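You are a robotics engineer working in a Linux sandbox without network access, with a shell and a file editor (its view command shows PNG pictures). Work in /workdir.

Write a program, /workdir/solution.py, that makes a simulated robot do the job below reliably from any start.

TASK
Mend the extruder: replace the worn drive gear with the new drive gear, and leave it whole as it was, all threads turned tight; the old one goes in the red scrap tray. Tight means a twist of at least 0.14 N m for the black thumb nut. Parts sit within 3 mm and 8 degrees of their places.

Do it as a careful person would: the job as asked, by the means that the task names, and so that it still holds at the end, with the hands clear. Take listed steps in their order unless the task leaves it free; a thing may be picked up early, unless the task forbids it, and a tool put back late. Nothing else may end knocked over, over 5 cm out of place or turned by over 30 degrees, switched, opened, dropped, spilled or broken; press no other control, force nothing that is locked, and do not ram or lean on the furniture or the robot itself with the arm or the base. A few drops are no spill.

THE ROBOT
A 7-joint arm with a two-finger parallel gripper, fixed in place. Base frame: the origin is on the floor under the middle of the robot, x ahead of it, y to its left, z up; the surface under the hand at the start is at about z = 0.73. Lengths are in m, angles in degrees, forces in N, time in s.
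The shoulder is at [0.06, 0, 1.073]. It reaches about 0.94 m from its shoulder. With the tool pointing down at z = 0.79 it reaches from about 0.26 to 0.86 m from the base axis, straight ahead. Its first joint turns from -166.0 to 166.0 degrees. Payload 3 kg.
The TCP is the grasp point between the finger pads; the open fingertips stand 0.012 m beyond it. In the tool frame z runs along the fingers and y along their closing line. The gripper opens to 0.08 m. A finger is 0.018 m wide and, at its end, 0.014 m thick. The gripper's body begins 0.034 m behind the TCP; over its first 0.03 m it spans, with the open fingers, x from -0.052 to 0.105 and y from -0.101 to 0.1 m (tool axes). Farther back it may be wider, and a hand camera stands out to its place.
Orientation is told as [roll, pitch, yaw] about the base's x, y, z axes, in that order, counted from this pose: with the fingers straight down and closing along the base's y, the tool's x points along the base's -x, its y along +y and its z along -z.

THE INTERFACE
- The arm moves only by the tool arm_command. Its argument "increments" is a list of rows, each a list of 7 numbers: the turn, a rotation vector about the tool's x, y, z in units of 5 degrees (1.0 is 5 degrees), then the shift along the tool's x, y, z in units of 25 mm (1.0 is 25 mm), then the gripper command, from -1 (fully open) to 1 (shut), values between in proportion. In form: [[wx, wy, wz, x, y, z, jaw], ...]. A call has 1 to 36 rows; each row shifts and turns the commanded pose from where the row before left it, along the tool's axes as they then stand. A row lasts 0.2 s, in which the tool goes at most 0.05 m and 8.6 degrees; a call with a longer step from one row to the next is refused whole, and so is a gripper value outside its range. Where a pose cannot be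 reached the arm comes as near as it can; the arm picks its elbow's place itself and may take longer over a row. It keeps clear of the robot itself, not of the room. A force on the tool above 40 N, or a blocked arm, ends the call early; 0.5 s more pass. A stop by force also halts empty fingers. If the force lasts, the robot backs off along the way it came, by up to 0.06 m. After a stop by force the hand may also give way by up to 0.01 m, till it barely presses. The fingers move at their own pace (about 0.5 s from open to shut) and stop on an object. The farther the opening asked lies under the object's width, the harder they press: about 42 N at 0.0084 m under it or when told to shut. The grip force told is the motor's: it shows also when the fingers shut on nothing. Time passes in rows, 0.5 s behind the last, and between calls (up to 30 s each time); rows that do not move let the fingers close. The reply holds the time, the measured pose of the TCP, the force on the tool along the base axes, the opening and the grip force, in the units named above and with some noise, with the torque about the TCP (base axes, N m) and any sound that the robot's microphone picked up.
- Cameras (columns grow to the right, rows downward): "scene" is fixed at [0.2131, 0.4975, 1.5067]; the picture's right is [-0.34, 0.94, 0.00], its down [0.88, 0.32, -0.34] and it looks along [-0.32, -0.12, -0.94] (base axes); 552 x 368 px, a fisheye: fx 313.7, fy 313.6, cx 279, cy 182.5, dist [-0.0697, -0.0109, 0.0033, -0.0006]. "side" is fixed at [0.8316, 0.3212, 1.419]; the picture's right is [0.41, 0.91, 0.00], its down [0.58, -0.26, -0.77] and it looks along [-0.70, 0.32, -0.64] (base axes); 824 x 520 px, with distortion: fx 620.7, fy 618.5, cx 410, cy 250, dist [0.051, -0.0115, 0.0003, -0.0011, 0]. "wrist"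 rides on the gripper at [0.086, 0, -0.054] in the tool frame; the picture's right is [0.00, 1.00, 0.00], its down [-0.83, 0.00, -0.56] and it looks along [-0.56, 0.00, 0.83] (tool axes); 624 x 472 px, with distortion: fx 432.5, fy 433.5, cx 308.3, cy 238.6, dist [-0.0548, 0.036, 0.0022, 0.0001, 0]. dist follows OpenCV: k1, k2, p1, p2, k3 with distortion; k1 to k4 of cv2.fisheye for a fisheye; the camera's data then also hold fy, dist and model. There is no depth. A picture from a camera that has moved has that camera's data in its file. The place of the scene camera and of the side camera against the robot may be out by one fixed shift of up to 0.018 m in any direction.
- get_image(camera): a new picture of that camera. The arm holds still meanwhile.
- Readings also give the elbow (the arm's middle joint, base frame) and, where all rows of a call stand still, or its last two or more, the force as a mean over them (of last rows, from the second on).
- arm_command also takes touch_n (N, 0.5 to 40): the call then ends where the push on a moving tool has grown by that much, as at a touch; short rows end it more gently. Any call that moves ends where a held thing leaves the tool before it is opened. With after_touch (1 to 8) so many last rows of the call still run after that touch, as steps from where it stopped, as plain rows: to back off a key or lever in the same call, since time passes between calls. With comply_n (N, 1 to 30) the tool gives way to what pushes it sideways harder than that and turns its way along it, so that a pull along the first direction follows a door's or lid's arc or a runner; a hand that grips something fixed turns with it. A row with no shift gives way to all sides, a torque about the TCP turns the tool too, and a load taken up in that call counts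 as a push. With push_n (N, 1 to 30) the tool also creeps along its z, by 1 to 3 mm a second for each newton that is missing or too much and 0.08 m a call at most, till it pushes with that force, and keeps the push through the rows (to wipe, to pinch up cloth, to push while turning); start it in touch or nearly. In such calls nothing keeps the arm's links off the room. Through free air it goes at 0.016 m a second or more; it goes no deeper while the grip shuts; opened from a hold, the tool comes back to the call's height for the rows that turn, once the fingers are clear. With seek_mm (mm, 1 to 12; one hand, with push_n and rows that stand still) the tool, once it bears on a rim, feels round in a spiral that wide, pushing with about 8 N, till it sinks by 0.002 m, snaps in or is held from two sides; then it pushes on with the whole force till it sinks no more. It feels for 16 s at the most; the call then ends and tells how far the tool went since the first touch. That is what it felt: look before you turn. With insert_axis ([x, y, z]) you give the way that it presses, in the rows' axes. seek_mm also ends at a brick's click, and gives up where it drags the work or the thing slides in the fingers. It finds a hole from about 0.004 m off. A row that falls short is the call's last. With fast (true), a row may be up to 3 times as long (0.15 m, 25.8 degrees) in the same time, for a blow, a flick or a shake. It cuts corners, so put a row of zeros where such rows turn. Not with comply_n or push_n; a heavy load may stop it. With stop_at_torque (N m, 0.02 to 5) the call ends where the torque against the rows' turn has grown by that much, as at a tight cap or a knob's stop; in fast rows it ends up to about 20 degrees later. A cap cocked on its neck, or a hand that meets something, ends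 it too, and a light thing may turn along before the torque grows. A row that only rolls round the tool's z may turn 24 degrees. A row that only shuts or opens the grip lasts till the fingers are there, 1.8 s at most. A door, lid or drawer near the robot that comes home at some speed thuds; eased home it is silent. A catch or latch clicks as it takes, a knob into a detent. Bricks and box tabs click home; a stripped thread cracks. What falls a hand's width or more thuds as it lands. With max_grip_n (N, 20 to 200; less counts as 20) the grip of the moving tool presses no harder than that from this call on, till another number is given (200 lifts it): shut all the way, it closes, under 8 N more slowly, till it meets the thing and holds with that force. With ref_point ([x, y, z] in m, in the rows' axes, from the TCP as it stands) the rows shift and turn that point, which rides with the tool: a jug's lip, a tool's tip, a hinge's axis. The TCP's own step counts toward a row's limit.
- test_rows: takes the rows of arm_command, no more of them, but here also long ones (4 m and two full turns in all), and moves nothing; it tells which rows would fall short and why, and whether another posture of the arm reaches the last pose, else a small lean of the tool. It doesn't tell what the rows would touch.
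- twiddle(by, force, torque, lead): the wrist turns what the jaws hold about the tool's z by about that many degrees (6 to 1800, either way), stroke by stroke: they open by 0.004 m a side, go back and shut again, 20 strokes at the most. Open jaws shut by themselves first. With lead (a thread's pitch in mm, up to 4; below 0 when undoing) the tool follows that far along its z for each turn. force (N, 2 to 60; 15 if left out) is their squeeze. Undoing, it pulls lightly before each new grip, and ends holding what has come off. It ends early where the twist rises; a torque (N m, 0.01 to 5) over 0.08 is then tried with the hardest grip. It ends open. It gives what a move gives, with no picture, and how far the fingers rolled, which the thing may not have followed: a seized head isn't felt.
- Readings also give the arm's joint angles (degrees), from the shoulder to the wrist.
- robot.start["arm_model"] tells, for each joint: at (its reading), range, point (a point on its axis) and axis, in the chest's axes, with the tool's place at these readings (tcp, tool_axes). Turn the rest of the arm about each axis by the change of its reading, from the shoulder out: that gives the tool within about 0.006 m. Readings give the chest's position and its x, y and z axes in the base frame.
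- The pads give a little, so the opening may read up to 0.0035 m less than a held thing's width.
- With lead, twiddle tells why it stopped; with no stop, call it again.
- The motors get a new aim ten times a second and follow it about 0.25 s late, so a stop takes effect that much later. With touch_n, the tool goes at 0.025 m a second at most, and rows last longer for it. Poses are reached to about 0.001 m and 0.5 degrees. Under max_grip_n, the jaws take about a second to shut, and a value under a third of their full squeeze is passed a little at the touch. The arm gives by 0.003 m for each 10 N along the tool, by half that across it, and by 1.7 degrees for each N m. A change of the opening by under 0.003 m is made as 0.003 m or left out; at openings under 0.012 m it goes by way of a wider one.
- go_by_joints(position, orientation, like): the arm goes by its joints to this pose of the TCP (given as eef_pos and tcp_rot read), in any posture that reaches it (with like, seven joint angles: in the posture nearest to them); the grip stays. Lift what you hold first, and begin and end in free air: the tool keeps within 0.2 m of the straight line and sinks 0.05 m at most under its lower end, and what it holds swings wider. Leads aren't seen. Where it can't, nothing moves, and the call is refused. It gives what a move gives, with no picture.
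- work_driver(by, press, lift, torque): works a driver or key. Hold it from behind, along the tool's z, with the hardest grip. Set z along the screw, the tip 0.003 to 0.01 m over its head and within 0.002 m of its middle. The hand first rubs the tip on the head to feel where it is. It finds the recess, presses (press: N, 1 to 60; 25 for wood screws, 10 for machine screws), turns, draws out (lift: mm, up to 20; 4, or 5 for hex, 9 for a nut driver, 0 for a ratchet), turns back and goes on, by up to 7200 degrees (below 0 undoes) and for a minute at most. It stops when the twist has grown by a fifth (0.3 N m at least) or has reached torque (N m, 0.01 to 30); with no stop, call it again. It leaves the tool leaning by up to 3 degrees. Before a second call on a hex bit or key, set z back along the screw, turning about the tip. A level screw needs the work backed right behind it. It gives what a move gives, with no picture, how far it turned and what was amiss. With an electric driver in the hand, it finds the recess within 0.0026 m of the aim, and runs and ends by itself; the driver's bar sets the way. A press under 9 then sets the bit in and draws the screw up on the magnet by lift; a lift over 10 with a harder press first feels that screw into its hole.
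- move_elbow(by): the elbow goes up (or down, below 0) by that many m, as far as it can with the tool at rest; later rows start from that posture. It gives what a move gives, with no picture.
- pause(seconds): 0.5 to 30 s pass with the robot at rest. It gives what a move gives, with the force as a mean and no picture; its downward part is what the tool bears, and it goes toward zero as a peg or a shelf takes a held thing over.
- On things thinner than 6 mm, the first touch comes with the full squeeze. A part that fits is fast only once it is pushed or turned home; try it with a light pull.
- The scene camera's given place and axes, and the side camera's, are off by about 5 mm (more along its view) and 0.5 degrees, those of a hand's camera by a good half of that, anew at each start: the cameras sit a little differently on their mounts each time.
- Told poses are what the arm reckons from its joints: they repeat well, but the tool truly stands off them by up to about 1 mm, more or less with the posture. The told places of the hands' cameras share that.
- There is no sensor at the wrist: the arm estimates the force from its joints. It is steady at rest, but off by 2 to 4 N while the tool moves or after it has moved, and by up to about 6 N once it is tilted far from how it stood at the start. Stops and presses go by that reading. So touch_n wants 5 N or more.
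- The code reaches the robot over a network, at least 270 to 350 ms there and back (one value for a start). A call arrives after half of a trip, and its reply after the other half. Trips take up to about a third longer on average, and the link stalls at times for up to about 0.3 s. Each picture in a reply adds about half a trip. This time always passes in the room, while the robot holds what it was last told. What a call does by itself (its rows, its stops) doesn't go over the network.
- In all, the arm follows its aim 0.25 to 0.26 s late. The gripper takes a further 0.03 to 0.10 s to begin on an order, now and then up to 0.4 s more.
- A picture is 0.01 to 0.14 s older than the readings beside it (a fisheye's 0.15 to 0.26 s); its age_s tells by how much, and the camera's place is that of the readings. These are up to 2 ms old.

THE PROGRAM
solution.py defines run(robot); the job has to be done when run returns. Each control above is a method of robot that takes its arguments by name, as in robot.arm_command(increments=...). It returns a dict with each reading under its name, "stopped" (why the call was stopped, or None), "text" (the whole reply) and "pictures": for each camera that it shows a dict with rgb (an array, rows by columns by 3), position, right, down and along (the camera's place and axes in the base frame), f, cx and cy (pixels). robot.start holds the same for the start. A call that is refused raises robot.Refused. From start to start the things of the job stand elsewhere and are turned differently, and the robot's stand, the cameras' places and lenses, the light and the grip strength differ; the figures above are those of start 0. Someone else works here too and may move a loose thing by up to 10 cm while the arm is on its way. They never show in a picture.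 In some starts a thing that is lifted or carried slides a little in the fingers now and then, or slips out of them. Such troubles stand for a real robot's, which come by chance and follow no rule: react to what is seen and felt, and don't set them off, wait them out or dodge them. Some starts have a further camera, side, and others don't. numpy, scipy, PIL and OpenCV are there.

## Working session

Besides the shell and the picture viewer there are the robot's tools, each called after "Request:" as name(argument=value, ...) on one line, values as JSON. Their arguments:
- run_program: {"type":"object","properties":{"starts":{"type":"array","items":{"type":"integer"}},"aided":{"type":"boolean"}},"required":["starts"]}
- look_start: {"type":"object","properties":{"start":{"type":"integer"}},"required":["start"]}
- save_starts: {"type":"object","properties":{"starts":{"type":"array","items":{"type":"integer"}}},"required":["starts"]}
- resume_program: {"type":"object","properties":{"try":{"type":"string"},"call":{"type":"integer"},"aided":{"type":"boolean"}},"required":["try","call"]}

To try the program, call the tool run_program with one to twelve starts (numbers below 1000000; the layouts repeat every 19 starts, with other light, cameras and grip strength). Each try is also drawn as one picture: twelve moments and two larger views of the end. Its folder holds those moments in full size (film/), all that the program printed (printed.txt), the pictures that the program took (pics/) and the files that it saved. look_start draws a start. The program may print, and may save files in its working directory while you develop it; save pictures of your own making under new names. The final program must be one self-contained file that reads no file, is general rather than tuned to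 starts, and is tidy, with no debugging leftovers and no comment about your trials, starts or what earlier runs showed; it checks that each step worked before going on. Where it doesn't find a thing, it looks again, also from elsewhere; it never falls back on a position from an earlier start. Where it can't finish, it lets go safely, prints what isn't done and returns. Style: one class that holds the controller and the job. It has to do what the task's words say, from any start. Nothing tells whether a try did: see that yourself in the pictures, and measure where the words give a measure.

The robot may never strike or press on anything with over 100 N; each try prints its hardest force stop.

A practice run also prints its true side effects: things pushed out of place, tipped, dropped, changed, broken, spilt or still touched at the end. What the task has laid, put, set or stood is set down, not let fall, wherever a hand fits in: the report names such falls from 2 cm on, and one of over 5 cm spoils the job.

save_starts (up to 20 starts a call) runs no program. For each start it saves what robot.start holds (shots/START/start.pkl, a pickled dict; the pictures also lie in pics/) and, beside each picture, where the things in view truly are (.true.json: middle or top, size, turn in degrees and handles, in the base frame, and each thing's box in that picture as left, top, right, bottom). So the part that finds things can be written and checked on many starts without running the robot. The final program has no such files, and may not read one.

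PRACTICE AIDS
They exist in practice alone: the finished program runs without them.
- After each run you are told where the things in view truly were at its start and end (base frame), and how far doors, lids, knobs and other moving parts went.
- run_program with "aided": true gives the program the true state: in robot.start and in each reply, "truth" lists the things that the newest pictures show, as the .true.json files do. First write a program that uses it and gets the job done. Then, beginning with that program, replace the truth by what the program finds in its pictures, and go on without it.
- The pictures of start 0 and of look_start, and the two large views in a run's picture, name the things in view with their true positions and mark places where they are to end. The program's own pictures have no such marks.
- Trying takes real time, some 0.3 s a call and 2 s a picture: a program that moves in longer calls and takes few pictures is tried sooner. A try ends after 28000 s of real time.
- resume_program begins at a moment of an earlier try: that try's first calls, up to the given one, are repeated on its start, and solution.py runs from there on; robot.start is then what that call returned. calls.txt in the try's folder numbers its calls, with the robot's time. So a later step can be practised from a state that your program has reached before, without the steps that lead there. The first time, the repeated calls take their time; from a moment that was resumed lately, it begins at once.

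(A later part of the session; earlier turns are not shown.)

```bash
cd /workdir && ls && ls runs | tail -12 && ls runs/040* | head -30 && wc -l src/*.py
```

```text
dev
pics
runs
shots
solution.py
src
start0
036_start61
037_start100
038_start100
039_start61
040_start111
040_start112
040_start113
040_start114
040_start115
040_start116
040_start117
040_start118
runs/040_start111:
calls.txt
film
film.png
log.txt
pics
printed.txt
solution.py
v000_survey-find_extruder.pkl
v001_survey-find_extruder.pkl
v002_survey-find_extruder.pkl
v003_survey-find_extruder.pkl
v004_survey.pkl
v005_survey.pkl
v006_survey.pkl
v007_survey.pkl
v008_survey.pkl
v009_remove-park.pkl
v010_remove-park-put.pkl
v011_remove-search-glance.pkl
v012_remove-search-inspect.pkl
v013_remove-search-inspect.pkl
v014_remove-search-check_stud.pkl
v015_remove-search-glance.pkl
v016_remove-search-glance.pkl
v017_remove-search-glance.pkl
v018_remove-search-inspect.pkl
v019_remove-search-inspect.pkl
v020_remove-search-glance.pkl
v021_remove-search-inspect.pkl
  118 src/a_geometry.py
   92 src/b_things.py
  238 src/c_vision.py
  985 src/d_job.py
 1433 total
```

```bash
cd /workdir && sed -n 1,520p src/d_job.py
```

```text
# ---------------------------------------------------------------- the robot

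SHOULDER = np.array([0.06, 0., 1.073])
BENCH = 0.73
TIP = np.array([0.0095, 0., 0.012])
KNOB_TOUCH = 0.1075
PITCHES = (0, 10, -10, 20, -20, -25, 30, 40, 48)
HOVER = 0.05
CELL, CELLS = 0.005, 221
SURE = 0.45
LEAD = 0.0008
THREAD = 0.0048
STROKE = 240
TIGHT = 0.2


def tool_axes(yaw, pitch=0.):
    """With no pitch the fingers point down; more pitch raises the camera's side."""
    return turn(yaw, pitch) @ DOWN


def azimuth(point):
    return heading(point - SHOULDER)


def roll_near(yaw, point):
    """The same yaw, counted so that it lies nearest the middle of the last joint's range."""
    middle = azimuth(point) + 45
    return middle + wrap(yaw - middle)


def pose(point, yaw, pitch=0., **more):
    return SimpleNamespace(p=np.array(point, float), yaw=roll_near(yaw, point), pitch=pitch, R=tool_axes(yaw, pitch), **more)


def orbit(around, radius, z, pitch=0.):
    """A pose that faces outward at an azimuth and a distance from the shoulder."""
    return pose([*(SHOULDER + radius * turn(around)[:, 0])[:2], z], around, pitch)


def backed_off(place, by=HOVER):
    return pose(place.p - by * place.R[:, 2], place.yaw, place.pitch)


def wrist(place):
    flange = place.p - 0.207 * place.R[:, 2]
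    out = np.cross(place.R[:, 2], np.cross(flange - SHOULDER, place.R[:, 2]))
    return flange - 0.088 * out / np.linalg.norm(out)


def reachable(place):
    return (distance(wrist(place), SHOULDER) < 0.712 and wrist(place)[2] > BENCH + 0.09
            and distance(place.p[:2], 0) > 0.33 and abs(place.yaw - azimuth(place.p) - 45) < 140)


def hand_boxes(opening):
    """The fingers, the gripper and its camera as x, y and z ranges in the tool frame."""
    half = opening / 2
    return [[-0.0105, 0.0105, -half - 0.016, half + 0.016, -0.008, 0.012],
            [-0.0105, 0.0105, -half - 0.027, half + 0.027, -0.034, -0.008],
            [-0.024, 0.024, -0.103, 0.103, -0.045, -0.034], [-0.032, 0.032, -0.103, 0.103, -0.3, -0.045],
            [-0.053, -0.02, -0.035, 0.035, -0.3, -0.044], [0.02, 0.062, -0.016, 0.016, -0.3, -0.076],
            [0.062, 0.077, -0.016, 0.016, -0.3, -0.069], [0.077, 0.113, -0.016, 0.016, -0.3, -0.048]]


def clearance(points, place, boxes):
    """The room between the hand at a pose and the nearest of the points, up to 0.05 m."""
    boxes = np.array(boxes)
    local = (points - place.p) @ place.R
    local = local[(np.abs(local[:, :2]) < 0.165).all(1) & (local[:, 2] < 0.08)]
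    gaps = np.maximum(boxes[None, :, 0::2] - local[:, None], local[:, None] - boxes[None, :, 1::2])
    room = distance(np.maximum(gaps, 0), 0) + np.minimum(gaps.max(2), 0)
    return min(room.min(initial=0.05), distance(points, wrist(place)).min(initial=1) - 0.075)


def tip_depth(pitch):
    return TIP[2] * np.cos(np.radians(pitch)) + TIP[0] * abs(np.sin(np.radians(pitch)))


def grip_pose(thing, yaw, pitch=0., aside=0.):
    """The pose that has a thing between the pads, or a little aside, and the fingertips just off its support."""
    towards = tool_axes(yaw, pitch) @ (TIP * [-np.clip(pitch / 35, -0.7, 0.7), 0, 1])
    rise = max(0.004, underside(thing) + 0.0015 + tip_depth(pitch) - waist(thing)[2])
    across = (thing.cloud - thing.waist * UP) @ thing.R.T @ turn(yaw)[:, 1]
    middle = waist(thing) + turn(yaw) @ [aside, (across.min() + across.max()) / 2, 0]
    return pose(middle + towards * rise / towards[2], yaw, pitch, aside=aside, span=np.ptp(across))


def setting_pitch(thing, held_tilt):
    """The pitch that sets a held thing down as nearly upright as can be, and the tilt that it is left with."""
    for rest in sorted({sign * lean for lean in thing.tilts for sign in (1, -1)}, key=abs):
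        pitch = np.clip(wrap(rest - held_tilt), min(PITCHES), max(PITCHES))
        if abs(wrap(held_tilt + pitch - rest)) < 20:
            return pitch, rest
    return 0., held_tilt


class ExtruderRepair:
    """Moves the arm, keeps track of the things on the bench and does the job."""

    def __init__(self, robot):
        self.robot = robot
        self.reading = robot.start
        self.aim = self.p, self.R
        self.opening = 0.08
        self.camera = (np.array(robot.start['pictures']['wrist']['position']) - self.p) @ self.R
        self.fix = np.zeros(6)
        self.frame = SimpleNamespace(shape=FRAME, R=np.eye(3), t=np.zeros(3))
        self.bare = np.zeros((CELLS, CELLS), bool)
        self.bench = ~self.bare
        self.cells = None
        self.knob = make_thing('feed knob', 'knob', 'yellow', 'on', (0, 78))
        self.nuts = [make_thing(name + ' thumb nut', 'nut', 'black', 'on', (x, 76))
                     for name, x in (('first', -STUD_X), ('second', STUD_X))]
        self.cover = make_thing('cover', 'cover', 'white', 'on', (0, 67))
        self.worn = make_thing('worn gear', 'gear', 'dull', 'on', (0, 47))
        self.new = make_thing('new gear', 'gear', 'brass', 'lost', (0, 47))
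        self.tray = make_thing('scrap tray', 'tray', 'red', 'lost')
        self.things = [self.tray, self.knob, *self.nuts, self.cover, self.worn, self.new]
        self.held = None
        self.shunned = []

    # ------------------------------------------------------------ readings and motion

    @property
    def p(self):
        return np.array(self.reading['eef_pos'], float)

    @property
    def R(self):
        return Rotation.from_euler('xyz', self.reading['tcp_rot'], degrees=True).as_matrix() @ DOWN

    @property
    def width(self):
        return self.reading['gripper_width']

    @property
    def here(self):
        """The tool's pose, with its yaw counted along the last joint's travel."""
        place = pose(self.p, bearing(self.R), np.degrees(np.arcsin(self.R[2, 0])))
        rough = azimuth(self.p) - self.reading['joint angles'][6]
        place.yaw = rough + wrap(place.yaw - rough)
        return place

    def send(self, steps, **options):
        """Runs steps (a turn in degrees and a shift in m, tool axes); tells whether all were done."""
        p, R = self.aim
        for first in range(0, len(steps), 36):
            part = np.array(steps[first:first + 36], float)
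            for step in part:
                p, R = p + R @ step[3:], R @ Rotation.from_rotvec(step[:3], degrees=True).as_matrix()
            rows = np.c_[part[:, :3] / 5, part[:, 3:] / 0.025, np.full(len(part), 1 - self.opening / 0.04)]
            self.reading = self.robot.arm_command(increments=rows.tolist(), **options)
            if self.reading['stopped'] or distance(self.p, p) > 0.006 or Rotation.from_matrix(R.T @ self.R).magnitude() > 0.05:
                self.aim = self.p, self.R
                return False
        self.aim = p, R
        return True

    def move(self, goal, step=0.04, **options):
        """Goes straight to a pose; tells whether it got there."""
        start, (p, R) = self.here, self.aim
        count = int(max(distance(goal.p, p) / step, np.hypot(goal.yaw - start.yaw, goal.pitch - start.pitch) / 7)) + 1
        steps = []
        for share in np.arange(1, count + 1) / count:
            axes = tool_axes(start.yaw + share * (goal.yaw - start.yaw), start.pitch + share * (goal.pitch - start.pitch))
            steps.append([*Rotation.from_matrix(R.T @ axes).as_rotvec(degrees=True), *(goal.p - p) @ R / count])
            R = axes
        if not self.send(steps, **options):
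            return False
        # The joints stick a little, so the truth lies between what was asked and what is read.
        self.aim = (goal.p + self.p) / 2, Rotation.from_matrix([R, self.R]).mean().as_matrix()
        return True

    def shift(self, by, step=0.025, **options):
        goal = self.here
        goal.p = self.aim[0] + by
        return self.move(goal, step, **options)

    def rise_to(self, z, step=0.025):
        return self.shift(UP * (z - self.aim[0][2]), step)

    def settle(self, goal):
        for _ in range(3):
            if not self.move(goal, 0.012):
                return False
            if distance(self.p, goal.p) < 0.0005:
                break
        return True

    def touch_down(self, z):
        """Goes down till something bears or the tool is at z, and tells the height reached."""
        for _ in range(3):
            before = self.p[2]
            self.shift(UP * (z - self.aim[0][2]), 0.002, touch_n=6)
            if self.p[2] < z + 0.004 or before - self.p[2] < 0.001:
                break
        return self.p[2]

    def jaws(self, opening, **options):
        self.opening = opening
        self.send([np.zeros(6)], **options)

    def roll(self, angle, **options):
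        return self.send([[0, 0, angle / 10, 0, 0, 0]] * 10, **options)

    def travel(self, goal):
        """Goes up, across at the lowest clear height, and down; tells whether it got there."""
        start, points, boxes = self.here, self.obstacles(), self.boxes()
        for z in np.arange(max(start.p[2], goal.p[2]), max(start.p[2], goal.p[2], BENCH + 0.26) + 0.001, 0.015):
            way = (pose([*(start.p + s * (goal.p - start.p))[:2], z], start.yaw + s * (goal.yaw - start.yaw),
                        start.pitch + s * (goal.pitch - start.pitch)) for s in np.linspace(0, 1, 25))
            if all(clearance(points, place, boxes) > 0.004 for place in way):
                break
        arrived = ((z < start.p[2] + 0.002 or self.rise_to(z)) and self.move(pose([*goal.p[:2], z], goal.yaw, goal.pitch))
                   and (z < goal.p[2] + 0.002 or self.move(goal, 0.025)))
        if not arrived:
            self.shunned.append(goal)
        return arrived

    def usable(self, place):
        """Whether a pose is within reach and unlike those that the hand has failed to get to."""
        return reachable(place) and not any(
            distance(place.p, bad.p) < 0.06 and abs(place.yaw - bad.yaw) < 15 and abs(place.pitch - bad.pitch) < 6
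            for bad in self.shunned[-8:])

    def roomiest(self, places, points, enough, boxes):
        """The first usable pose with enough room for the boxes of the hand there, or else the one with the most."""
        best = None
        for place in filter(self.usable, places):
            place.room = clearance(points, place, boxes(place))
            if place.room >= enough:
                return place
            if best is None or place.room > best.room + 0.0005:
                best = place
        return best

    def go_to_any(self, places):
        """Brings the empty or laden hand to the first of the poses that reach and room allow."""
        place = self.roomiest(places, self.obstacles(), 0.01, lambda _: self.boxes())
        if place and place.room > 0:
            self.travel(place)

    def sweep_to(self, goal):
        """Goes to a pose along an arc round the robot; tells whether it got there."""
        start, end = ([azimuth(at.p), distance(at.p[:2], SHOULDER[:2]), at.p[2], at.yaw, at.pitch] for at in (self.here, goal))
        way = np.linspace(start, end, int(abs(end[0] - start[0]) / 35) + 2)[1:]
        return all(self.move(pose(orbit(*stop[:3]).p, *stop[3:])) for stop in way)

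    def swing_to(self, goal):
        """Sweeps to a pose; an arm that is caught behind the robot's mast is lifted over its top."""
        if not self.sweep_to(goal) and azimuth(self.p) > max(azimuth(goal.p), 100):
            for stop in (orbit(170, 0.45, 1.15), orbit(178, 0.33, 1.8, -75), orbit(75, 0.33, 1.8, -75), orbit(75, 0.45, 1.1), goal):
                if not self.sweep_to(stop):
                    raise RuntimeError('the arm is caught behind the mast')

    # ------------------------------------------------------------ what stands where

    def at(self, x, y, z):
        return self.frame.t + self.frame.R @ [x, y, z]

    def yaw(self, against_extruder):
        return bearing(self.frame.R) + against_extruder

    def seated(self, part, above=0.):
        return posed(part, self.frame.R, self.at(*part.seat) + UP * above)

    def assemble(self):
        """Puts the parts that are on the extruder where its pose has them; gives all its bodies."""
        parts = [part for part in self.things if part.state == 'on']
        for part in parts:
            part.R, part.t = self.frame.R, self.at(*part.seat)
        return [self.frame] + parts

    def others(self, thing=None):
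        """All bodies but one whose places are known."""
        if self.held:
            self.held.R, self.held.t = self.R @ self.held.grip.R, self.p + self.R @ self.held.grip.t
        return [self.frame] + [other for other in self.things if other is not thing and other.state != 'lost']

    def obstacles(self, but=None):
        clouds = [thing.cloud @ thing.R.T + thing.t for thing in self.things
                  if thing is not but and thing.state in ('on', 'loose')]
        return np.vstack([self.surroundings(), surface(bulk(self.frame)), *clouds])

    def round_about(self, part):
        """The obstacles that stand above the surface on which a part lies."""
        points = self.obstacles(but=part)
        return points[points[:, 2] > underside(part) + 0.001]

    def boxes(self):
        """The hand and what it holds, allowing for that having slid down."""
        if not self.held:
            return hand_boxes(self.opening)
        load = self.held.cloud @ self.held.grip.R.T + self.held.grip.t
        return hand_boxes(self.width) + [np.c_[load.min(0), load.max(0) + 0.005 * UP].ravel()]

    def support(self, point, bodies):
        """The place on the bench or on one of the bodies that lies under a point."""
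        top, bottom = (np.array([[*point[:2], self.frame.t[2] + z]]) for z in (0.1, 0))
        return (top + (bottom - top) * min(free_share(top, bottom, body, 0)[0] for body in bodies))[0]

    def in_tray(self, point):
        return self.tray.state != 'lost' and (np.abs((point - self.tray.t) @ self.tray.R) < (0.048, 0.038, 0.024)).all()

    def floor(self, point):
        """The place on the bench or in the tray that lies under a point."""
        place = np.array([*point[:2], self.frame.t[2]])
        return place + UP * TRAY[-1].high * self.in_tray(place)

    def chart(self, view):
        """Adds the bare bench in a view to the map."""
        pixels = project(view, self.cells)
        inside = framed(view, pixels) & ((self.cells - view.eye) @ view.R[:, 2] > 0.05)
        seen = np.zeros_like(self.bare)
        seen[inside] = bare(view)[tuple(np.round(pixels[inside]).astype(int).T[::-1])]
        if self.bare.any() and (seen & self.bare).sum() < 0.1 * seen.sum():
            return
        self.bare |= seen
        covered = self.bare.copy()
        for body in self.others():
            index = np.round((surface(body) - self.cells[0, 0])[:, :2] / CELL).astype(np.int32).clip(0, CELLS - 1)
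            covered |= cv2.fillConvexPoly(np.zeros(covered.shape, np.uint8), cv2.convexHull(index[:, ::-1].copy()), 1) > 0
        brush = cv2.getStructuringElement(cv2.MORPH_ELLIPSE, (9, 9))
        self.bench = ndimage.binary_fill_holes(cv2.morphologyEx(covered.astype(np.uint8), cv2.MORPH_CLOSE, brush))

    def surroundings(self):
        """Points on what lies beyond the bare bench: high behind the work, low beside it, nothing towards the robot."""
        cells, beyond = self.cells[::2, ::2], ndimage.distance_transform_edt(~self.bench)[::2, ::2] * CELL
        x, y, _ = np.moveaxis((cells - self.frame.t) @ self.frame.R, -1, 0)
        height = np.minimum(0.01 + 1.45 * beyond, np.where(y > -0.06, 0.27, 0.035))
        return (cells + UP * height[..., None])[(beyond > 0) & (beyond < 0.19) & (y > np.where(abs(x) < 0.25, -0.1, -0.2))]

    def on_bench(self, points):
        index = np.round((points - self.cells[0, 0])[..., :2] / CELL).astype(int).clip(0, CELLS - 1)
        return self.bench[index[..., 0], index[..., 1]]

    # ------------------------------------------------------------ looking

    def picture(self):
        return make_view(self.robot.get_image(camera='wrist')['pictures']['wrist'], self.fix)

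    def look(self):
        """Takes a picture and brings the places of the loose things up to date."""
        view = self.picture()
        for thing in self.things:
            if thing.state == 'loose':
                self.track(view, thing)
        for thing in self.things:
            if thing.state == 'lost':
                self.discover(view, thing)
        return view

    def track(self, view, thing):
        """Refits a thing that is in sight, or finds it gone."""
        others, found = self.others(thing), posed(thing, thing.R, thing.t)
        if edges(view, [thing], others).share < 0.8:
            return
        score = refine([view], [found], others, sliding(thing), 8)
        # Glare can wash a colour out, so a very good outline is enough.
        if score > thing.sure + 0.07 or score > thing.sure - 0.07 and coloured([view], found, others):
            thing.R, thing.t = found.R, found.t
        else:
            thing.state = 'lost'

    def strange(self, view):
        """The pixels on the bench that show something and that no known thing accounts for."""
        known = [SimpleNamespace(shape=TRAY[:-1], R=body.R, t=body.t) if body is self.tray else bulk(body) for body in self.others()]
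        pixels = np.stack(np.meshgrid(*map(np.arange, view.soft.shape[1::-1])), -1)
        unexplained = ~silhouette(view, known, 4) & self.on_bench(unproject(view, pixels, self.frame.t[2]))
        if self.held:
            unexplained &= ~silhouette(view, [self.held], 35)
        marked = cv2.morphologyEx(busy(view).astype(np.uint8), cv2.MORPH_CLOSE, np.ones((7, 7))) > 0
        # Shadows have soft edges, things have sharp ones.
        marked &= ndimage.binary_dilation(busy(view, 0.07) & unexplained, iterations=8) & unexplained
        return ndimage.binary_opening(ndimage.binary_fill_holes(marked), iterations=2)

    def discover(self, view, thing):
        """Looks for a lost thing all over the bench in a view."""
        others = self.others(thing)
        marks = hues(view.soft)['red'] & ~silhouette(view, others, 3) if thing is self.tray else self.strange(view)
        best = thing.sure, None
        for pixel, size, area in blobs(marks, 60):
            place = self.floor(unproject(view, pixel, self.frame.t[2] + 0.01))
            scale = view.focus[0] / distance(place, view.eye)
            if area > 0.3 * np.ptp(thing.cloud, axis=0)[:2].prod() * scale ** 2:
                score, found = identify([view], thing, others, place, int(min(size + 8, 90)))
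                if score > best[0]:
                    best = score, found
        if best[1] is not None:
            found = rested(thing, best[1].R, self.floor(waist(best[1])))
            thing.R, thing.t, thing.state = found.R, found.t, 'loose'

    def discover_on_extruder(self, yaw, part):
        """Looks for a lost part lying on top of the extruder."""
        self.view_from(self.at(0, 0, 0.14), self.yaw(yaw))
        view, others = self.picture(), self.others(part)
        beds = [body for body in others if body is self.frame or body is self.cover and body.state == 'on']
        best = part.sure + 0.08, None
        for x in np.arange(-0.039, 0.04, 0.013):
            for y in (-0.014, 0, 0.018):
                place = self.support(self.at(x, y, 0), beds)
                score, found = identify([view], part, others, place, int(0.008 * view.focus[0] / distance(place, view.eye)))
                if score > best[0] and abs(self.support(waist(found), beds)[2] - place[2]) < 0.012:
                    best = score, found
        if best[1] is not None:
            part.R, part.t, part.state = best[1].R, best[1].t, 'loose'

    def check_stud(self, part):
        """Looks at a part's stud or shaft: how high above its seat the part is on it, or None."""
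        self.view_from(self.at(part.seat[0], 0, 0.14), self.yaw(90))
        view, others = self.picture(), self.others(part)
        heights = np.arange(0, STUD_TOP - part.seat[2] + 0.001, 0.001)
        found = self.seated(part, max(heights, key=lambda z: match(view, edges(view, [self.seated(part, z)], others), 2)[1]))
        lean = 0 if part.round else 0.02
        if fit([view], found, others, (0.0003, 0.0003, 0.003, lean, lean, lean), 2) < part.sure:
            part.state = 'lost'
            return None
        part.R, part.t, part.state = found.R, found.t, 'on'
        return found.t[2] - self.at(*part.seat)[2]

    def view_from(self, point, yaw):
        """Brings the hand as near to an upright pose as it can go."""
        inward = turn(azimuth(point) + 180)[:, 0]
        self.go_to_any(pose(point + inward * back, yaw + swing) for back in np.arange(0, 0.3, 0.03) for swing in (0, 20, -20, 45, -45))

    def sight(self, thing, place):
        """How much of a thing the camera would see from a pose."""
        view = SimpleNamespace(eye=place.p + place.R @ self.camera)
        return unhidden(view, thing.cloud[::5] @ thing.R.T + thing.t, self.others(thing)).mean()

    def inspect(self, thing):
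        """Looks at a thing from two sides and finds how it lies; it counts as lost unless it is seen there."""
        views, swings = [], sorted(range(-180, 180, 20), key=abs)
        for _ in range(2):
            places = [pose([*waist(thing)[:2], self.frame.t[2] + z], self.yaw(90 + swing)) for z in (0.08, 0.13, 0.18) for swing in swings]
            sights = [self.sight(thing, place) for place in places]
            self.go_to_any(place for place, sight in zip(places, sights) if sight >= 0.85 * max(sights))
            views.append(self.look())
            swings = [swing for swing in swings if 55 < abs(wrap(self.yaw(90 + swing) - self.here.yaw)) < 125]
        others = self.others(thing)
        views.sort(key=lambda view: -round(edges(view, [thing], others).share, 1))
        score, found = identify(views, thing, others, np.r_[waist(thing)[:2], underside(thing)], 40)
        thing.state = 'loose' if score > thing.sure - 0.02 else 'lost'
        if thing.state == 'loose':
            thing.R, thing.t = found.R, found.t

    def tour(self):
        """Points and yaws from which to see all round the extruder, the nearest first."""
        return [(self.at(x, y, z), self.yaw(yaw)) for x, y, z, yaw in (
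            (0, -0.04, 0.21, 90), (0, 0, 0.19, 0), (0, 0, 0.19, 180), (0, -0.17, 0.25, 90), (0, 0, 0.15, 245),
            (0.18, -0.06, 0.24, 90), (-0.18, -0.06, 0.24, 90), (0.15, -0.22, 0.25, 90), (-0.15, -0.22, 0.25, 90),
            (0.12, 0.03, 0.2, 30), (-0.12, 0.03, 0.2, 150), (0.3, -0.1, 0.25, 90), (-0.3, -0.1, 0.25, 90),
            (0.3, 0, 0.28, 90), (-0.3, 0, 0.28, 90), (0.45, -0.15, 0.28, 90), (-0.45, -0.15, 0.28, 90))]

    def glance(self, point, yaw, thing):
        self.view_from(point, yaw)
        view = self.look()
        self.chart(view)
        if thing.state == 'lost':
            self.discover(view, thing)

    def search(self, thing):
        """Looks for a lost thing where it last was, on its stud, round about and on the extruder."""
        last = waist(thing)
        stops = [(np.r_[last[:2], self.frame.t[2] + 0.18], azimuth(last))] * bool(thing.t.any()) + self.tour()
        looks = [partial(self.glance, point, yaw) for point, yaw in stops]
        if thing is not self.tray and thing.t.any():
            near = distance(last[:2], self.frame.t[:2]) < 0.07
            looks[6:6] = [partial(self.discover_on_extruder, yaw) for yaw in (90, 160, 20)]
            if not any(other.state == 'on' and other.kind == thing.kind and (other.seat == thing.seat).all() for other in self.things):
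                looks.insert(0 if near else 4, self.check_stud)
        for look in looks:
            look(thing)
            if thing.state == 'loose':
                self.inspect(thing)
            if thing.state != 'lost':
                return
        raise RuntimeError(f'the {thing.name} is nowhere to be seen')

    def locate(self, thing):
        if thing.state == 'lost':
            self.search(thing)

    # ------------------------------------------------------------ finding the extruder

    def spot_extruder(self, view):
        """Tries the extruder's shape on every yellow patch of the knob's size."""
        best = SURE, None, None
        for pixel, _, area in blobs(ndimage.binary_opening(hues(view.soft)['yellow'], iterations=2), 40):
            knob = unproject(view, pixel, BENCH + STUD_TOP)
            if not 0.011 < np.sqrt(area) * distance(knob, view.eye) / view.focus[0] < 0.04:
                continue
            self.frame.t, scores = knob - UP * STUD_TOP, {}
            for yaw in range(0, 360, 6):
                self.frame.R = turn(yaw)
                found = edges(view, self.assemble(), step=6)
                scores[yaw] = match(view, found, 7)[1] * (found.share > 0.55)
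            self.frame.R = turn(max(scores, key=scores.get))
            score = refine([view], self.assemble(), [], (0.02, 0.02, 0, 0, 0, 0.2), 7)
            if score > best[0] and max(scores.values()) > 0:
                best = score, self.frame.R, self.frame.t
        if best[1] is not None:
            self.frame.R, self.frame.t = best[1:]
        return best[1] is not None

    def find_extruder(self):
        """Sweeps the bench with the camera and confirms what it finds from in front."""
        start, height = azimuth(self.p), self.p[2]
        for radius, z in ((0.45, height), (0.52, BENCH + 0.3)):
            for swing in (0, -30, 30, -60, 60, -90, 90):
                self.swing_to(orbit(np.clip(start + swing, -110, 100), radius, z, -8))
                first = self.picture()
                if not self.spot_extruder(first):
                    continue
                front = self.at(0, -0.15, 0.27)
                self.swing_to(pose(orbit(azimuth(front), 0.45, front[2]).p, self.yaw(90)))
                self.move(pose(front, self.yaw(90)))
                second = self.picture()
```

```bash
cd /workdir && sed -n 520,990p src/d_job.py
```

```text
                second = self.picture()
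                if refine([second], self.assemble(), [], (0.02, 0.02, 0, 0, 0, 0.2), 25) > SURE:
                    return [second, first]
        raise RuntimeError('the extruder is nowhere to be seen')

    def feel_knob(self):
        """How high above its expected place the shut fingertips meet the knob."""
        self.jaws(0.)
        if not self.travel(pose(self.at(0, 0, KNOB_TOUCH + 0.02), self.yaw(180))):
            raise RuntimeError('the hand does not get to the feed knob')
        return self.touch_down(self.at(0, 0, KNOB_TOUCH - 0.014)[2]) - self.at(0, 0, KNOB_TOUCH)[2]

    def survey(self):
        """Measures the extruder's pose along with the camera's seat, maps the bench and finds the loose things."""
        views = self.find_extruder()
        steps = (np.arange(CELLS) - CELLS // 2) * CELL
        self.cells = self.frame.t + np.stack(np.meshgrid(steps, steps, [0], indexing='ij'), -1)[:, :, 0]
        self.move(pose(self.at(0, -0.03, 0.22), self.yaw(90)))
        views.append(self.picture())
        for swing, z in ((0, 0.15), (-70, 0.155), (80, 0.155), (160, 0.16)):
            self.move(pose(self.at(0, 0, z), azimuth(self.frame.t) + swing))
            views.append(self.picture())
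        if refine(views[2:], self.assemble(), [], (0.02, 0.02, 0.003, 0, 0, 0.2), 30, self.fix) < SURE:
            raise RuntimeError('the extruder does not look as it should')
        height = self.feel_knob()
        self.shift(UP * 0.02)
        if abs(height) > 0.011:
            raise RuntimeError('the feed knob is not felt where it is seen')
        self.frame.t[2] = self.cells[..., 2] = self.frame.t[2] + height
        refine(views[2:], self.assemble(), [], (0.02, 0.02, 0, 0, 0, 0.2), 10, self.fix)
        for view in views:
            remount(view, self.fix)
            self.chart(view)
        for thing in (self.tray, self.new):
            thing.R = self.frame.R
            for view in views:
                if thing.state == 'lost':
                    self.discover(view, thing)
            self.locate(thing)
            self.chart(views[0])

    # ------------------------------------------------------------ taking and setting down

    def holds(self):
        """Whether the part is still in the jaws; if it is not, it counts as lost."""
        if self.held and self.width < self.held.least:
            part = self.held
            self.others()
            self.held, part.state, part.fallen = None, 'lost', True
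            self.jaws(self.width + 0.011)
            self.move(backed_off(self.here, 0.03), 0.01)
        return self.held is not None

    def grasp(self, part, grip):
        """Comes in along the fingers from nearby and shuts them on a part."""
        if not self.settle(backed_off(grip, 0.024)):
            return False
        if not self.move(grip, 0.005, touch_n=8) and not self.move(grip, 0.002, touch_n=8) and distance(self.p, grip.p) > 0.003:
            self.shunned.append(grip)
            self.move(backed_off(grip), 0.01)
            return False
        self.jaws(0.)
        offset = (part.t - self.p) @ self.R
        offset[1] -= (waist(part) - self.p) @ self.R[:, 1]
        square = abs(self.width - part.width) < 0.003 and abs(part.R[:, 2] @ self.R[:, 1]) < 0.3
        part.grip = SimpleNamespace(R=self.R.T @ part.R, t=offset, tilt=wrap(tilt(part, grip.yaw) - grip.pitch) if square else 90.)
        self.held, part.state = part, 'held'
        return self.holds()

    def release(self, state):
        """Opens the jaws and draws back; gives the part."""
        part = self.held
        self.others()
        self.jaws(self.width + 0.011)
        self.held, part.state, part.fallen = None, state, False
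        self.move(backed_off(self.here), 0.01)
        return part

    def take_off(self, part):
        """Takes a part off its stud or shaft."""
        self.jaws(part.width + 0.011)
        grip = grip_pose(part, azimuth(part.t) - 70 if part.kind == 'nut' else self.yaw(part.across))
        above = pose([*grip.p[:2], self.at(0, 0, 0.125)[2]], grip.yaw)
        if not (self.travel(above) and self.grasp(part, grip)):
            self.holds()
            self.check_stud(part)
            return False
        if part.kind == 'nut' and not self.unscrew(part):
            return False
        clear = grip.p[2] - underside(part) + self.at(0, 0, STUD_TOP + 0.012)[2]
        if not self.rise_to(clear, 0.004) and self.holds():
            self.release('on')
            self.check_stud(part)
        return self.holds()

    def plan_grip(self, part):
        """A pose and an opening for taking a loose part: squarely if there is room, so as to leave it upright."""
        upright = part.round and abs(part.R[2, 2]) > 0.99
        liked = bearing(part.R) + part.across * upright

        def cost(grip):
            then, rest = setting_pitch(part, wrap(tilt(part, grip.yaw) - grip.pitch))
            return (abs(rest) + 0.3 * abs(then)) * (part is not self.worn) + 0.4 * abs(grip.pitch) + 0.02 * abs(wrap(grip.yaw - liked))

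        def grips(step, asides):
            places = [grip_pose(part, liked + yaw, pitch, aside) for aside in asides for yaw in range(0, 360, step)
                      for pitch in PITCHES if abs(pitch) <= 20 or not aside]
            return sorted((place for place in places if reachable(backed_off(place))),
                          key=cost if step == square else lambda grip: abs(grip.pitch))

        square, anywhere = 10 if upright else 180, np.array([0, 1, -1]) * (0.005 if part.round else 0.03)
        tries = [(square, (0.,), 0.0135, 0.005), (square, anywhere, 0.0065, 0.001)] * (not on_edge(part.R))
        tries += [(15, anywhere, 0.005, 0.001)] * (part.round and not upright)
        points, best = self.round_about(part), (-0.003, None, None)
        for step, asides, gap, enough in tries:
            grip = self.roomiest(grips(step, asides), points, enough, lambda place: hand_boxes(place.span + gap))
            if grip and grip.room >= enough:
                return grip, grip.span + gap
            if grip and grip.room > best[0]:
                best = grip.room, grip, grip.span + gap
        return best[1:]

    def way_out(self, part):
        """The shortest free shift of a part that leaves room to grip it."""
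        points, cloud = self.round_about(part), surface(part)
        low = KDTree(points[points[:, 2] < cloud[:, 2].max() + 0.02, :2])

        def promise(way):
            moved = posed(part, part.R, part.t + way)
            grips = (grip_pose(moved, bearing(part.R) + yaw) for yaw in range(0, 360, 30 if part.round else 180))
            room = max(clearance(points, grip, hand_boxes(grip.span + 0.007)) for grip in grips)
            gap = min(low.query((cloud + share * way)[:, :2])[0].min() for share in np.linspace(0.3, 1, 5))
            return min(room, 0.01) + 10 * min(gap, 0.004) - 0.05 * distance(way, 0)

        step, lengths = (180, (0.025,)) if on_edge(part.R) else (20, (0.025, 0.045, 0.07))
        return max((length * turn(bearing(part.R) + yaw)[:, 1] for yaw in range(0, 360, step) for length in lengths), key=promise)

    def nudge(self, part):
        """Moves a part towards more room with the shut fingertips: draws it by its top, or tips it over if it is on edge."""
        points, top = self.round_about(part), np.r_[waist(part)[:2], surface(part)[:, 2].max()]
        tipping, way = on_edge(part.R), self.way_out(part)
        start = top - (way + 0.006 * UP) * tipping
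        places = (pose(start - tool_axes(yaw, pitch) @ (TIP * [-np.sign(pitch), 0, 1]), yaw, pitch)
                  for pitch in PITCHES for yaw in range(0, 360, 15))
        place = self.roomiest(places, np.vstack([points, points - way / 2, points - way]), 0.004, lambda _: hand_boxes(0.))
        if not place or place.room < -0.003:
            raise RuntimeError(f'the hand cannot get at the {part.name}')
        self.jaws(0.)
        if self.travel(backed_off(place)) and self.move(backed_off(place, 0. if tipping else 0.006), 0.01):
            if tipping:
                self.shift(1.1 * way, 0.004, touch_n=10)
            else:
                self.touch_down(place.p[2] - 0.003)
                self.shift(way, 0.003, push_n=7)
            part.t = part.t + 0.85 * way
        self.move(backed_off(self.here), 0.01)

    def make_room(self, part):
        """Frees a part that the jaws can't take as it lies, by moving a neighbour or the part itself."""
        neighbours = [other for other in self.things if other is not part and other is not self.tray and other.state == 'loose'
                      and distance(surface(other), waist(part)).min() < 0.035 and self.plan_grip(other)[0]]
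        if neighbours:
            if self.pick_up(neighbours[0]):
                self.park()
        elif self.in_tray(waist(part)):
            raise RuntimeError(f'the hand cannot get at the {part.name} in the tray')
        else:
            self.nudge(part)

    def pick_up(self, part):
        """Takes a loose part, after a last look at it."""
        self.inspect(part)
        if part.state != 'loose':
            return False
        grip, opening = self.plan_grip(part)
        if not grip:
            self.make_room(part)
            return False
        self.jaws(opening)
        before = posed(part, part.R, part.t)
        if not self.travel(backed_off(grip)):
            return False
        self.look()
        if part.state != 'loose':
            self.shunned.append(grip)
            return False
        if distance(waist(before), waist(part)) > 0.004 or Rotation.from_matrix(before.R.T @ part.R).magnitude() > 0.15:
            return False
        if not self.grasp(part, grip_pose(part, grip.yaw + wrap(bearing(part.R) - bearing(before.R)), grip.pitch, grip.aside)):
            return False
        self.move(backed_off(grip), 0.012)
        return self.holds()

    def putting_pose(self, place, yaw, pitch):
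        """The pose at which the held part, or else a fingertip, touches a surface at this place."""
        part, R = self.held, tool_axes(yaw, pitch)
        carried = posed(part, R @ part.grip.R, R @ part.grip.t)
        return pose(place - np.r_[waist(carried)[:2], min(underside(carried), -tip_depth(pitch))], yaw, pitch)

    def put(self, goal, rest, attempt):
        """Sets the held part down by touch, unless it meets something too early, and sees how it lies."""
        self.shift(goal.p + UP * 0.012 - self.aim[0])
        if not self.holds() or distance(self.p[:2], goal.p[:2]) > 0.004:
            return
        # An early touch that comes again and again means that the part has slid down in the jaws.
        if self.touch_down(goal.p[2] - 0.003) > goal.p[2] + 0.008 + 0.004 * attempt:
            self.rise_to(goal.p[2] + HOVER)
            self.holds()
        elif self.holds():
            part = self.release('loose')
            lying = rested(part, turn(goal.yaw, rest) if rest else turn(bearing(part.R)), self.floor(waist(part)))
            part.R, part.t = lying.R, lying.t
            self.look()

    def plan_park(self, pitch, rest, taken):
        """A pose for setting the held part down; if it will not be upright, with room for turning it further."""
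        part, points = self.held, self.obstacles()
        boxes = hand_boxes(part.width + 0.014)
        low = np.vstack([points[points[:, 2] < BENCH + 0.06], *taken])
        room = 0.07 if rest else 0.045 + part.cloud[:, 0].max()
        spots = [self.at(x, y, 0) for x in np.arange(-0.28, 0.29, 0.02) for y in np.arange(-0.26, -0.05, 0.02)]
        edge = self.cells[~self.bench][::3, :2]
        spots = [spot for spot in spots if distance(edge, spot[:2]).min() > 0.035]
        spots.sort(key=lambda spot: distance(spot, self.frame.t) - 10 * min(distance(low[:, :2], spot[:2]).min(), room))

        def free(place, enough):
            return self.usable(place) and clearance(points, place, boxes) > enough

        for enough, leans in ((0.01, (min(PITCHES), max(PITCHES)) * bool(rest)), (0.002, ())):
            for spot in spots[:200]:
                sideways = azimuth(spot) + np.array([90, 70, 110, -70, -90, 50, 130])
                for yaw in sideways if rest or abs(pitch) > 25 else self.yaw(np.array([90, 120, 60, 150, 30])):
                    place = self.putting_pose(spot, yaw, pitch)
                    further = [pose(spot + 0.016 * UP, yaw + 180 * (rest * lean < 0), lean) for lean in leans]
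                    if free(place, enough) and (not further or any(free(grip, enough) for grip in further)):
                        return place
        raise RuntimeError(f'there is no free spot for the {part.name}')

    def park(self):
        """Sets the held part down on a free spot of the bench, as upright as the wrist allows."""
        part, taken = self.held, []
        pitch, rest = setting_pitch(part, part.grip.tilt)
        for attempt in range(6):
            goal = self.plan_park(pitch * (abs(pitch) > 3), rest, taken)
            arrived = self.travel(pose(goal.p + UP * HOVER, goal.yaw, goal.pitch))
            if not self.holds():
                return
            view = self.look()
            marks = unproject(view, np.argwhere(self.strange(view))[:, ::-1], self.frame.t[2])
            free = attempt > 2 or (distance(marks[:, :2], goal.p[:2]) < 0.025).sum() < 300
            if arrived and free and clearance(self.obstacles(), goal, hand_boxes(part.width + 0.014)) > 0.001:
                self.put(goal, rest, attempt)
            if not self.held:
                return
            taken.append(goal.p[None])
        raise RuntimeError(f'the {part.name} could not be set down')

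    def plan_scrap(self):
        """The pose that sets the held gear on the tray's floor or, if the hand doesn't fit in, the least above it."""
        yaws = self.yaw(90 + np.array(sorted(range(-180, 180, 15), key=abs)))
        points = self.obstacles()
        points = points[points[:, 2] > self.frame.t[2] + 0.006]
        for above in (0, 0.008, 0.016, 0.028):
            spots = [self.tray.t + self.tray.R @ [x, y, TRAY[-1].high + above]
                     for x in (0, 0.015, -0.015, 0.03, -0.03) for y in (0, 0.015, -0.015)]
            places = (self.putting_pose(spot, yaw, pitch) for pitch in PITCHES[:6] for spot in spots for yaw in yaws)
            goal = self.roomiest(places, points, 0.006, lambda _: hand_boxes(self.width + 0.011))
            if goal and goal.room > 0.0015:
                return goal
        raise RuntimeError('the hand cannot get at the scrap tray')

    def scrap(self):
        """Sets the held gear down in the tray, after making sure on the way that the tray is still there."""
        for attempt in range(6):
            self.locate(self.tray)
            if not self.holds():
                return
            goal, before = self.plan_scrap(), self.tray.t
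            for height in (0.11, HOVER):
                arrived = self.travel(pose(goal.p + UP * height, goal.yaw, goal.pitch))
                if not self.holds():
                    return
                self.look()
                if self.tray.state == 'lost' or distance(before, self.tray.t) > 0.004:
                    break
            else:
                if arrived:
                    self.put(goal, 90 * round(self.worn.grip.tilt / 90), attempt)
                if not self.held:
                    return
        raise RuntimeError('the hand does not get into the scrap tray')

    # ------------------------------------------------------------ fitting

    def comes_free(self):
        """Pulls lightly; a nut that is off its thread follows."""
        before = self.p[2]
        self.send([[0, 0, 0, 0, 0, -0.001]] * 4)
        if self.p[2] - before > 0.0022:
            return True
        self.send([[0, 0, 0, 0, 0, 0.002]] * 2)
        return False

    def regrip(self, nut, grip, angle):
        """Opens, rolls back above the nut and takes it again."""
        self.jaws(nut.width + 0.012)
        self.send([[0, 0, 0, 0, 0, -0.009]] * 2 + [[0, 0, -angle / 10, 0, 0, 0]] * 10)
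        self.move(grip, 0.006)
        self.jaws(0.)
        return self.holds()

    def unscrew(self, nut):
        """Turns the held nut till it is off its thread."""
        self.jaws(0., max_grip_n=200)
        grip = grip_pose(nut, self.here.yaw)
        left = self.at(*nut.seat)[2] + THREAD - nut.t[2]
        for _ in range(16):
            self.roll(-STROKE)
            left -= LEAD * STROKE / 360
            if left < 0.0003 and self.comes_free():
                return self.holds()
            grip.p[2] += LEAD * STROKE / 360 * (left > 0)
            if not self.regrip(nut, grip, -STROKE):
                return False
        self.release('on')
        raise RuntimeError(f'the {nut.name} does not come off')

    def screw(self, nut):
        """Starts the held nut on its thread and turns it down till two strokes in a row meet a firm twist."""
        self.roll(STROKE)
        if self.comes_free() or not self.holds():
            return False
        tight = grip_pose(self.seated(nut), self.here.yaw + STROKE)
        grip, left, firm = pose(tight.p, tight.yaw), THREAD, 0
        for _ in range(15):
            left -= LEAD * STROKE / 360
            grip.p = tight.p + UP * max(left, 0)
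            if not self.regrip(nut, grip, STROKE):
                return False
            if left < 0.0003:
                firm = 0 if self.roll(STROKE / 3, stop_at_torque=TIGHT, max_grip_n=45) else firm + 1
            if firm == 2:
                break
            self.roll(self.here.yaw - grip.yaw + STROKE, max_grip_n=45)
        return True

    def mount(self):
        """Puts the held part on its stud or shaft, or sets it down to be taken better; tells whether it is home."""
        part = self.held
        if abs(part.grip.tilt) > 3 or abs(part.grip.t[0]) > 0.003:
            self.park()
            return False
        yaw = self.yaw(part.across if part.round else heading(part.grip.R[:, 0] * [-1, -1, 1]))
        if part.kind == 'nut':
            yaw = azimuth(self.at(*part.seat)) + 170
        R = tool_axes(yaw)
        home = pose(self.at(*part.seat) - R @ part.grip.t, yaw)
        rests = home.p[2] + (THREAD if part.kind == 'nut' else 0)
        above = pose(home.p + UP * (STUD_TOP + 0.012 - part.seat[2]), yaw)
        if not (self.travel(above) and self.settle(above)):
            if self.holds():
                self.park()
            return False
        self.touch_down(rests - 0.002)
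        if self.holds() and (self.p[2] > rests + 0.0015 or part is self.knob):
            self.send([np.zeros(6)] * 3, push_n=28 if part is self.knob else 6, seek_mm=4)
            self.aim = self.p, self.R
        if not self.holds():
            return False
        if self.p[2] > rests + 0.0075 or part.kind == 'nut' and not self.screw(part):
            if self.holds() and self.rise_to(above.p[2], 0.005) and self.holds():
                self.park()
            return False
        self.release('on')
        return self.is_home(part)

    def is_home(self, part):
        """Checks by eye that a part is down on its seat; the knob is felt as well, and pressed if it stands high."""
        height = self.check_stud(part)
        if part is self.knob and height is not None:
            for _ in range(2):
                height = self.feel_knob()
                if height < 0.001:
                    break
                self.send([np.zeros(6)] * 15, push_n=30)
                self.aim = self.p, self.R
                self.shift(UP * 0.02)
            self.rise_to(self.at(0, 0, 0.135)[2])
        return height is not None and height < 0.002

    # ------------------------------------------------------------ the job

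    def take(self, part):
        """Gets a part into the jaws from wherever it is; tells whether that worked."""
        self.locate(part)
        return self.pick_up(part) if part.state == 'loose' else self.take_off(part)

    def remove(self, part):
        for _ in range(8):
            if self.take(part):
                self.park()
            self.locate(part)
            if part.state == 'loose' and underside(part) < self.frame.t[2] + 0.01:
                return
        raise RuntimeError(f'the {part.name} could not be taken off')

    def discard(self, part):
        """Lays a part in the tray; one that has fallen in is set down afresh if the hand gets at it."""
        for attempt in range(9):
            self.locate(part)
            if part.state == 'loose' and self.in_tray(waist(part)):
                if not (part.fallen and attempt < 5 and self.plan_grip(part)[0]):
                    return
            if self.take(part):
                self.scrap()
        raise RuntimeError(f'the {part.name} could not be put in the tray')

    def check(self):
        """Takes a last look at the whole extruder and at the worn gear."""
        self.view_from(self.at(0, -0.02, 0.16), self.yaw(90))
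        if refine([self.look()], [posed(body, body.R, body.t) for body in self.assemble()], [], sliding(self.tray), 3) < SURE:
            raise RuntimeError('the extruder does not look whole')
        if self.worn.state == 'loose':
            self.inspect(self.worn)
        self.discard(self.worn)

    def install(self, part):
        for _ in range(16):
            self.locate(part)
            if part.state == 'on':
                self.remove(part)
            if self.pick_up(part) and self.mount():
                return
        raise RuntimeError(f'the {part.name} could not be put on')

    def withdraw(self):
        """Leaves nothing in the hand and the hand clear of the work."""
        if self.held and self.holds():
            try:
                self.park()
            except RuntimeError:
                self.touch_down(self.frame.t[2])
                self.release('loose')
        self.rise_to(max(self.p[2], BENCH + 0.2))
        if self.cells is not None:
            self.view_from(self.at(0, -0.1, 0.24), self.yaw(90))

    def run(self):
        outer = [self.knob, *self.nuts, self.cover]
        steps = [('find the extruder, the new gear and the tray', self.survey, ())]
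        steps += [(f'take off the {part.name}', self.remove, (part,)) for part in outer]
        steps += [('put the worn gear in the scrap tray', self.discard, (self.worn,))]
        steps += [(f'put on the {part.name}', self.install, (part,)) for part in (self.new, self.cover, *self.nuts, self.knob)]
        steps += [('check the work', self.check, ())]
        try:
            while steps:
                steps[0][1](*steps[0][2])
                steps.pop(0)
            print('The extruder is mended and the worn gear is in the scrap tray.')
        except (RuntimeError, self.robot.Refused) as trouble:
            print(f'Stopped, as {trouble}. Not done: ' + '; '.join(step[0] for step in steps) + '.')
        self.withdraw()


def run(robot):
    ExtruderRepair(robot).run()
```

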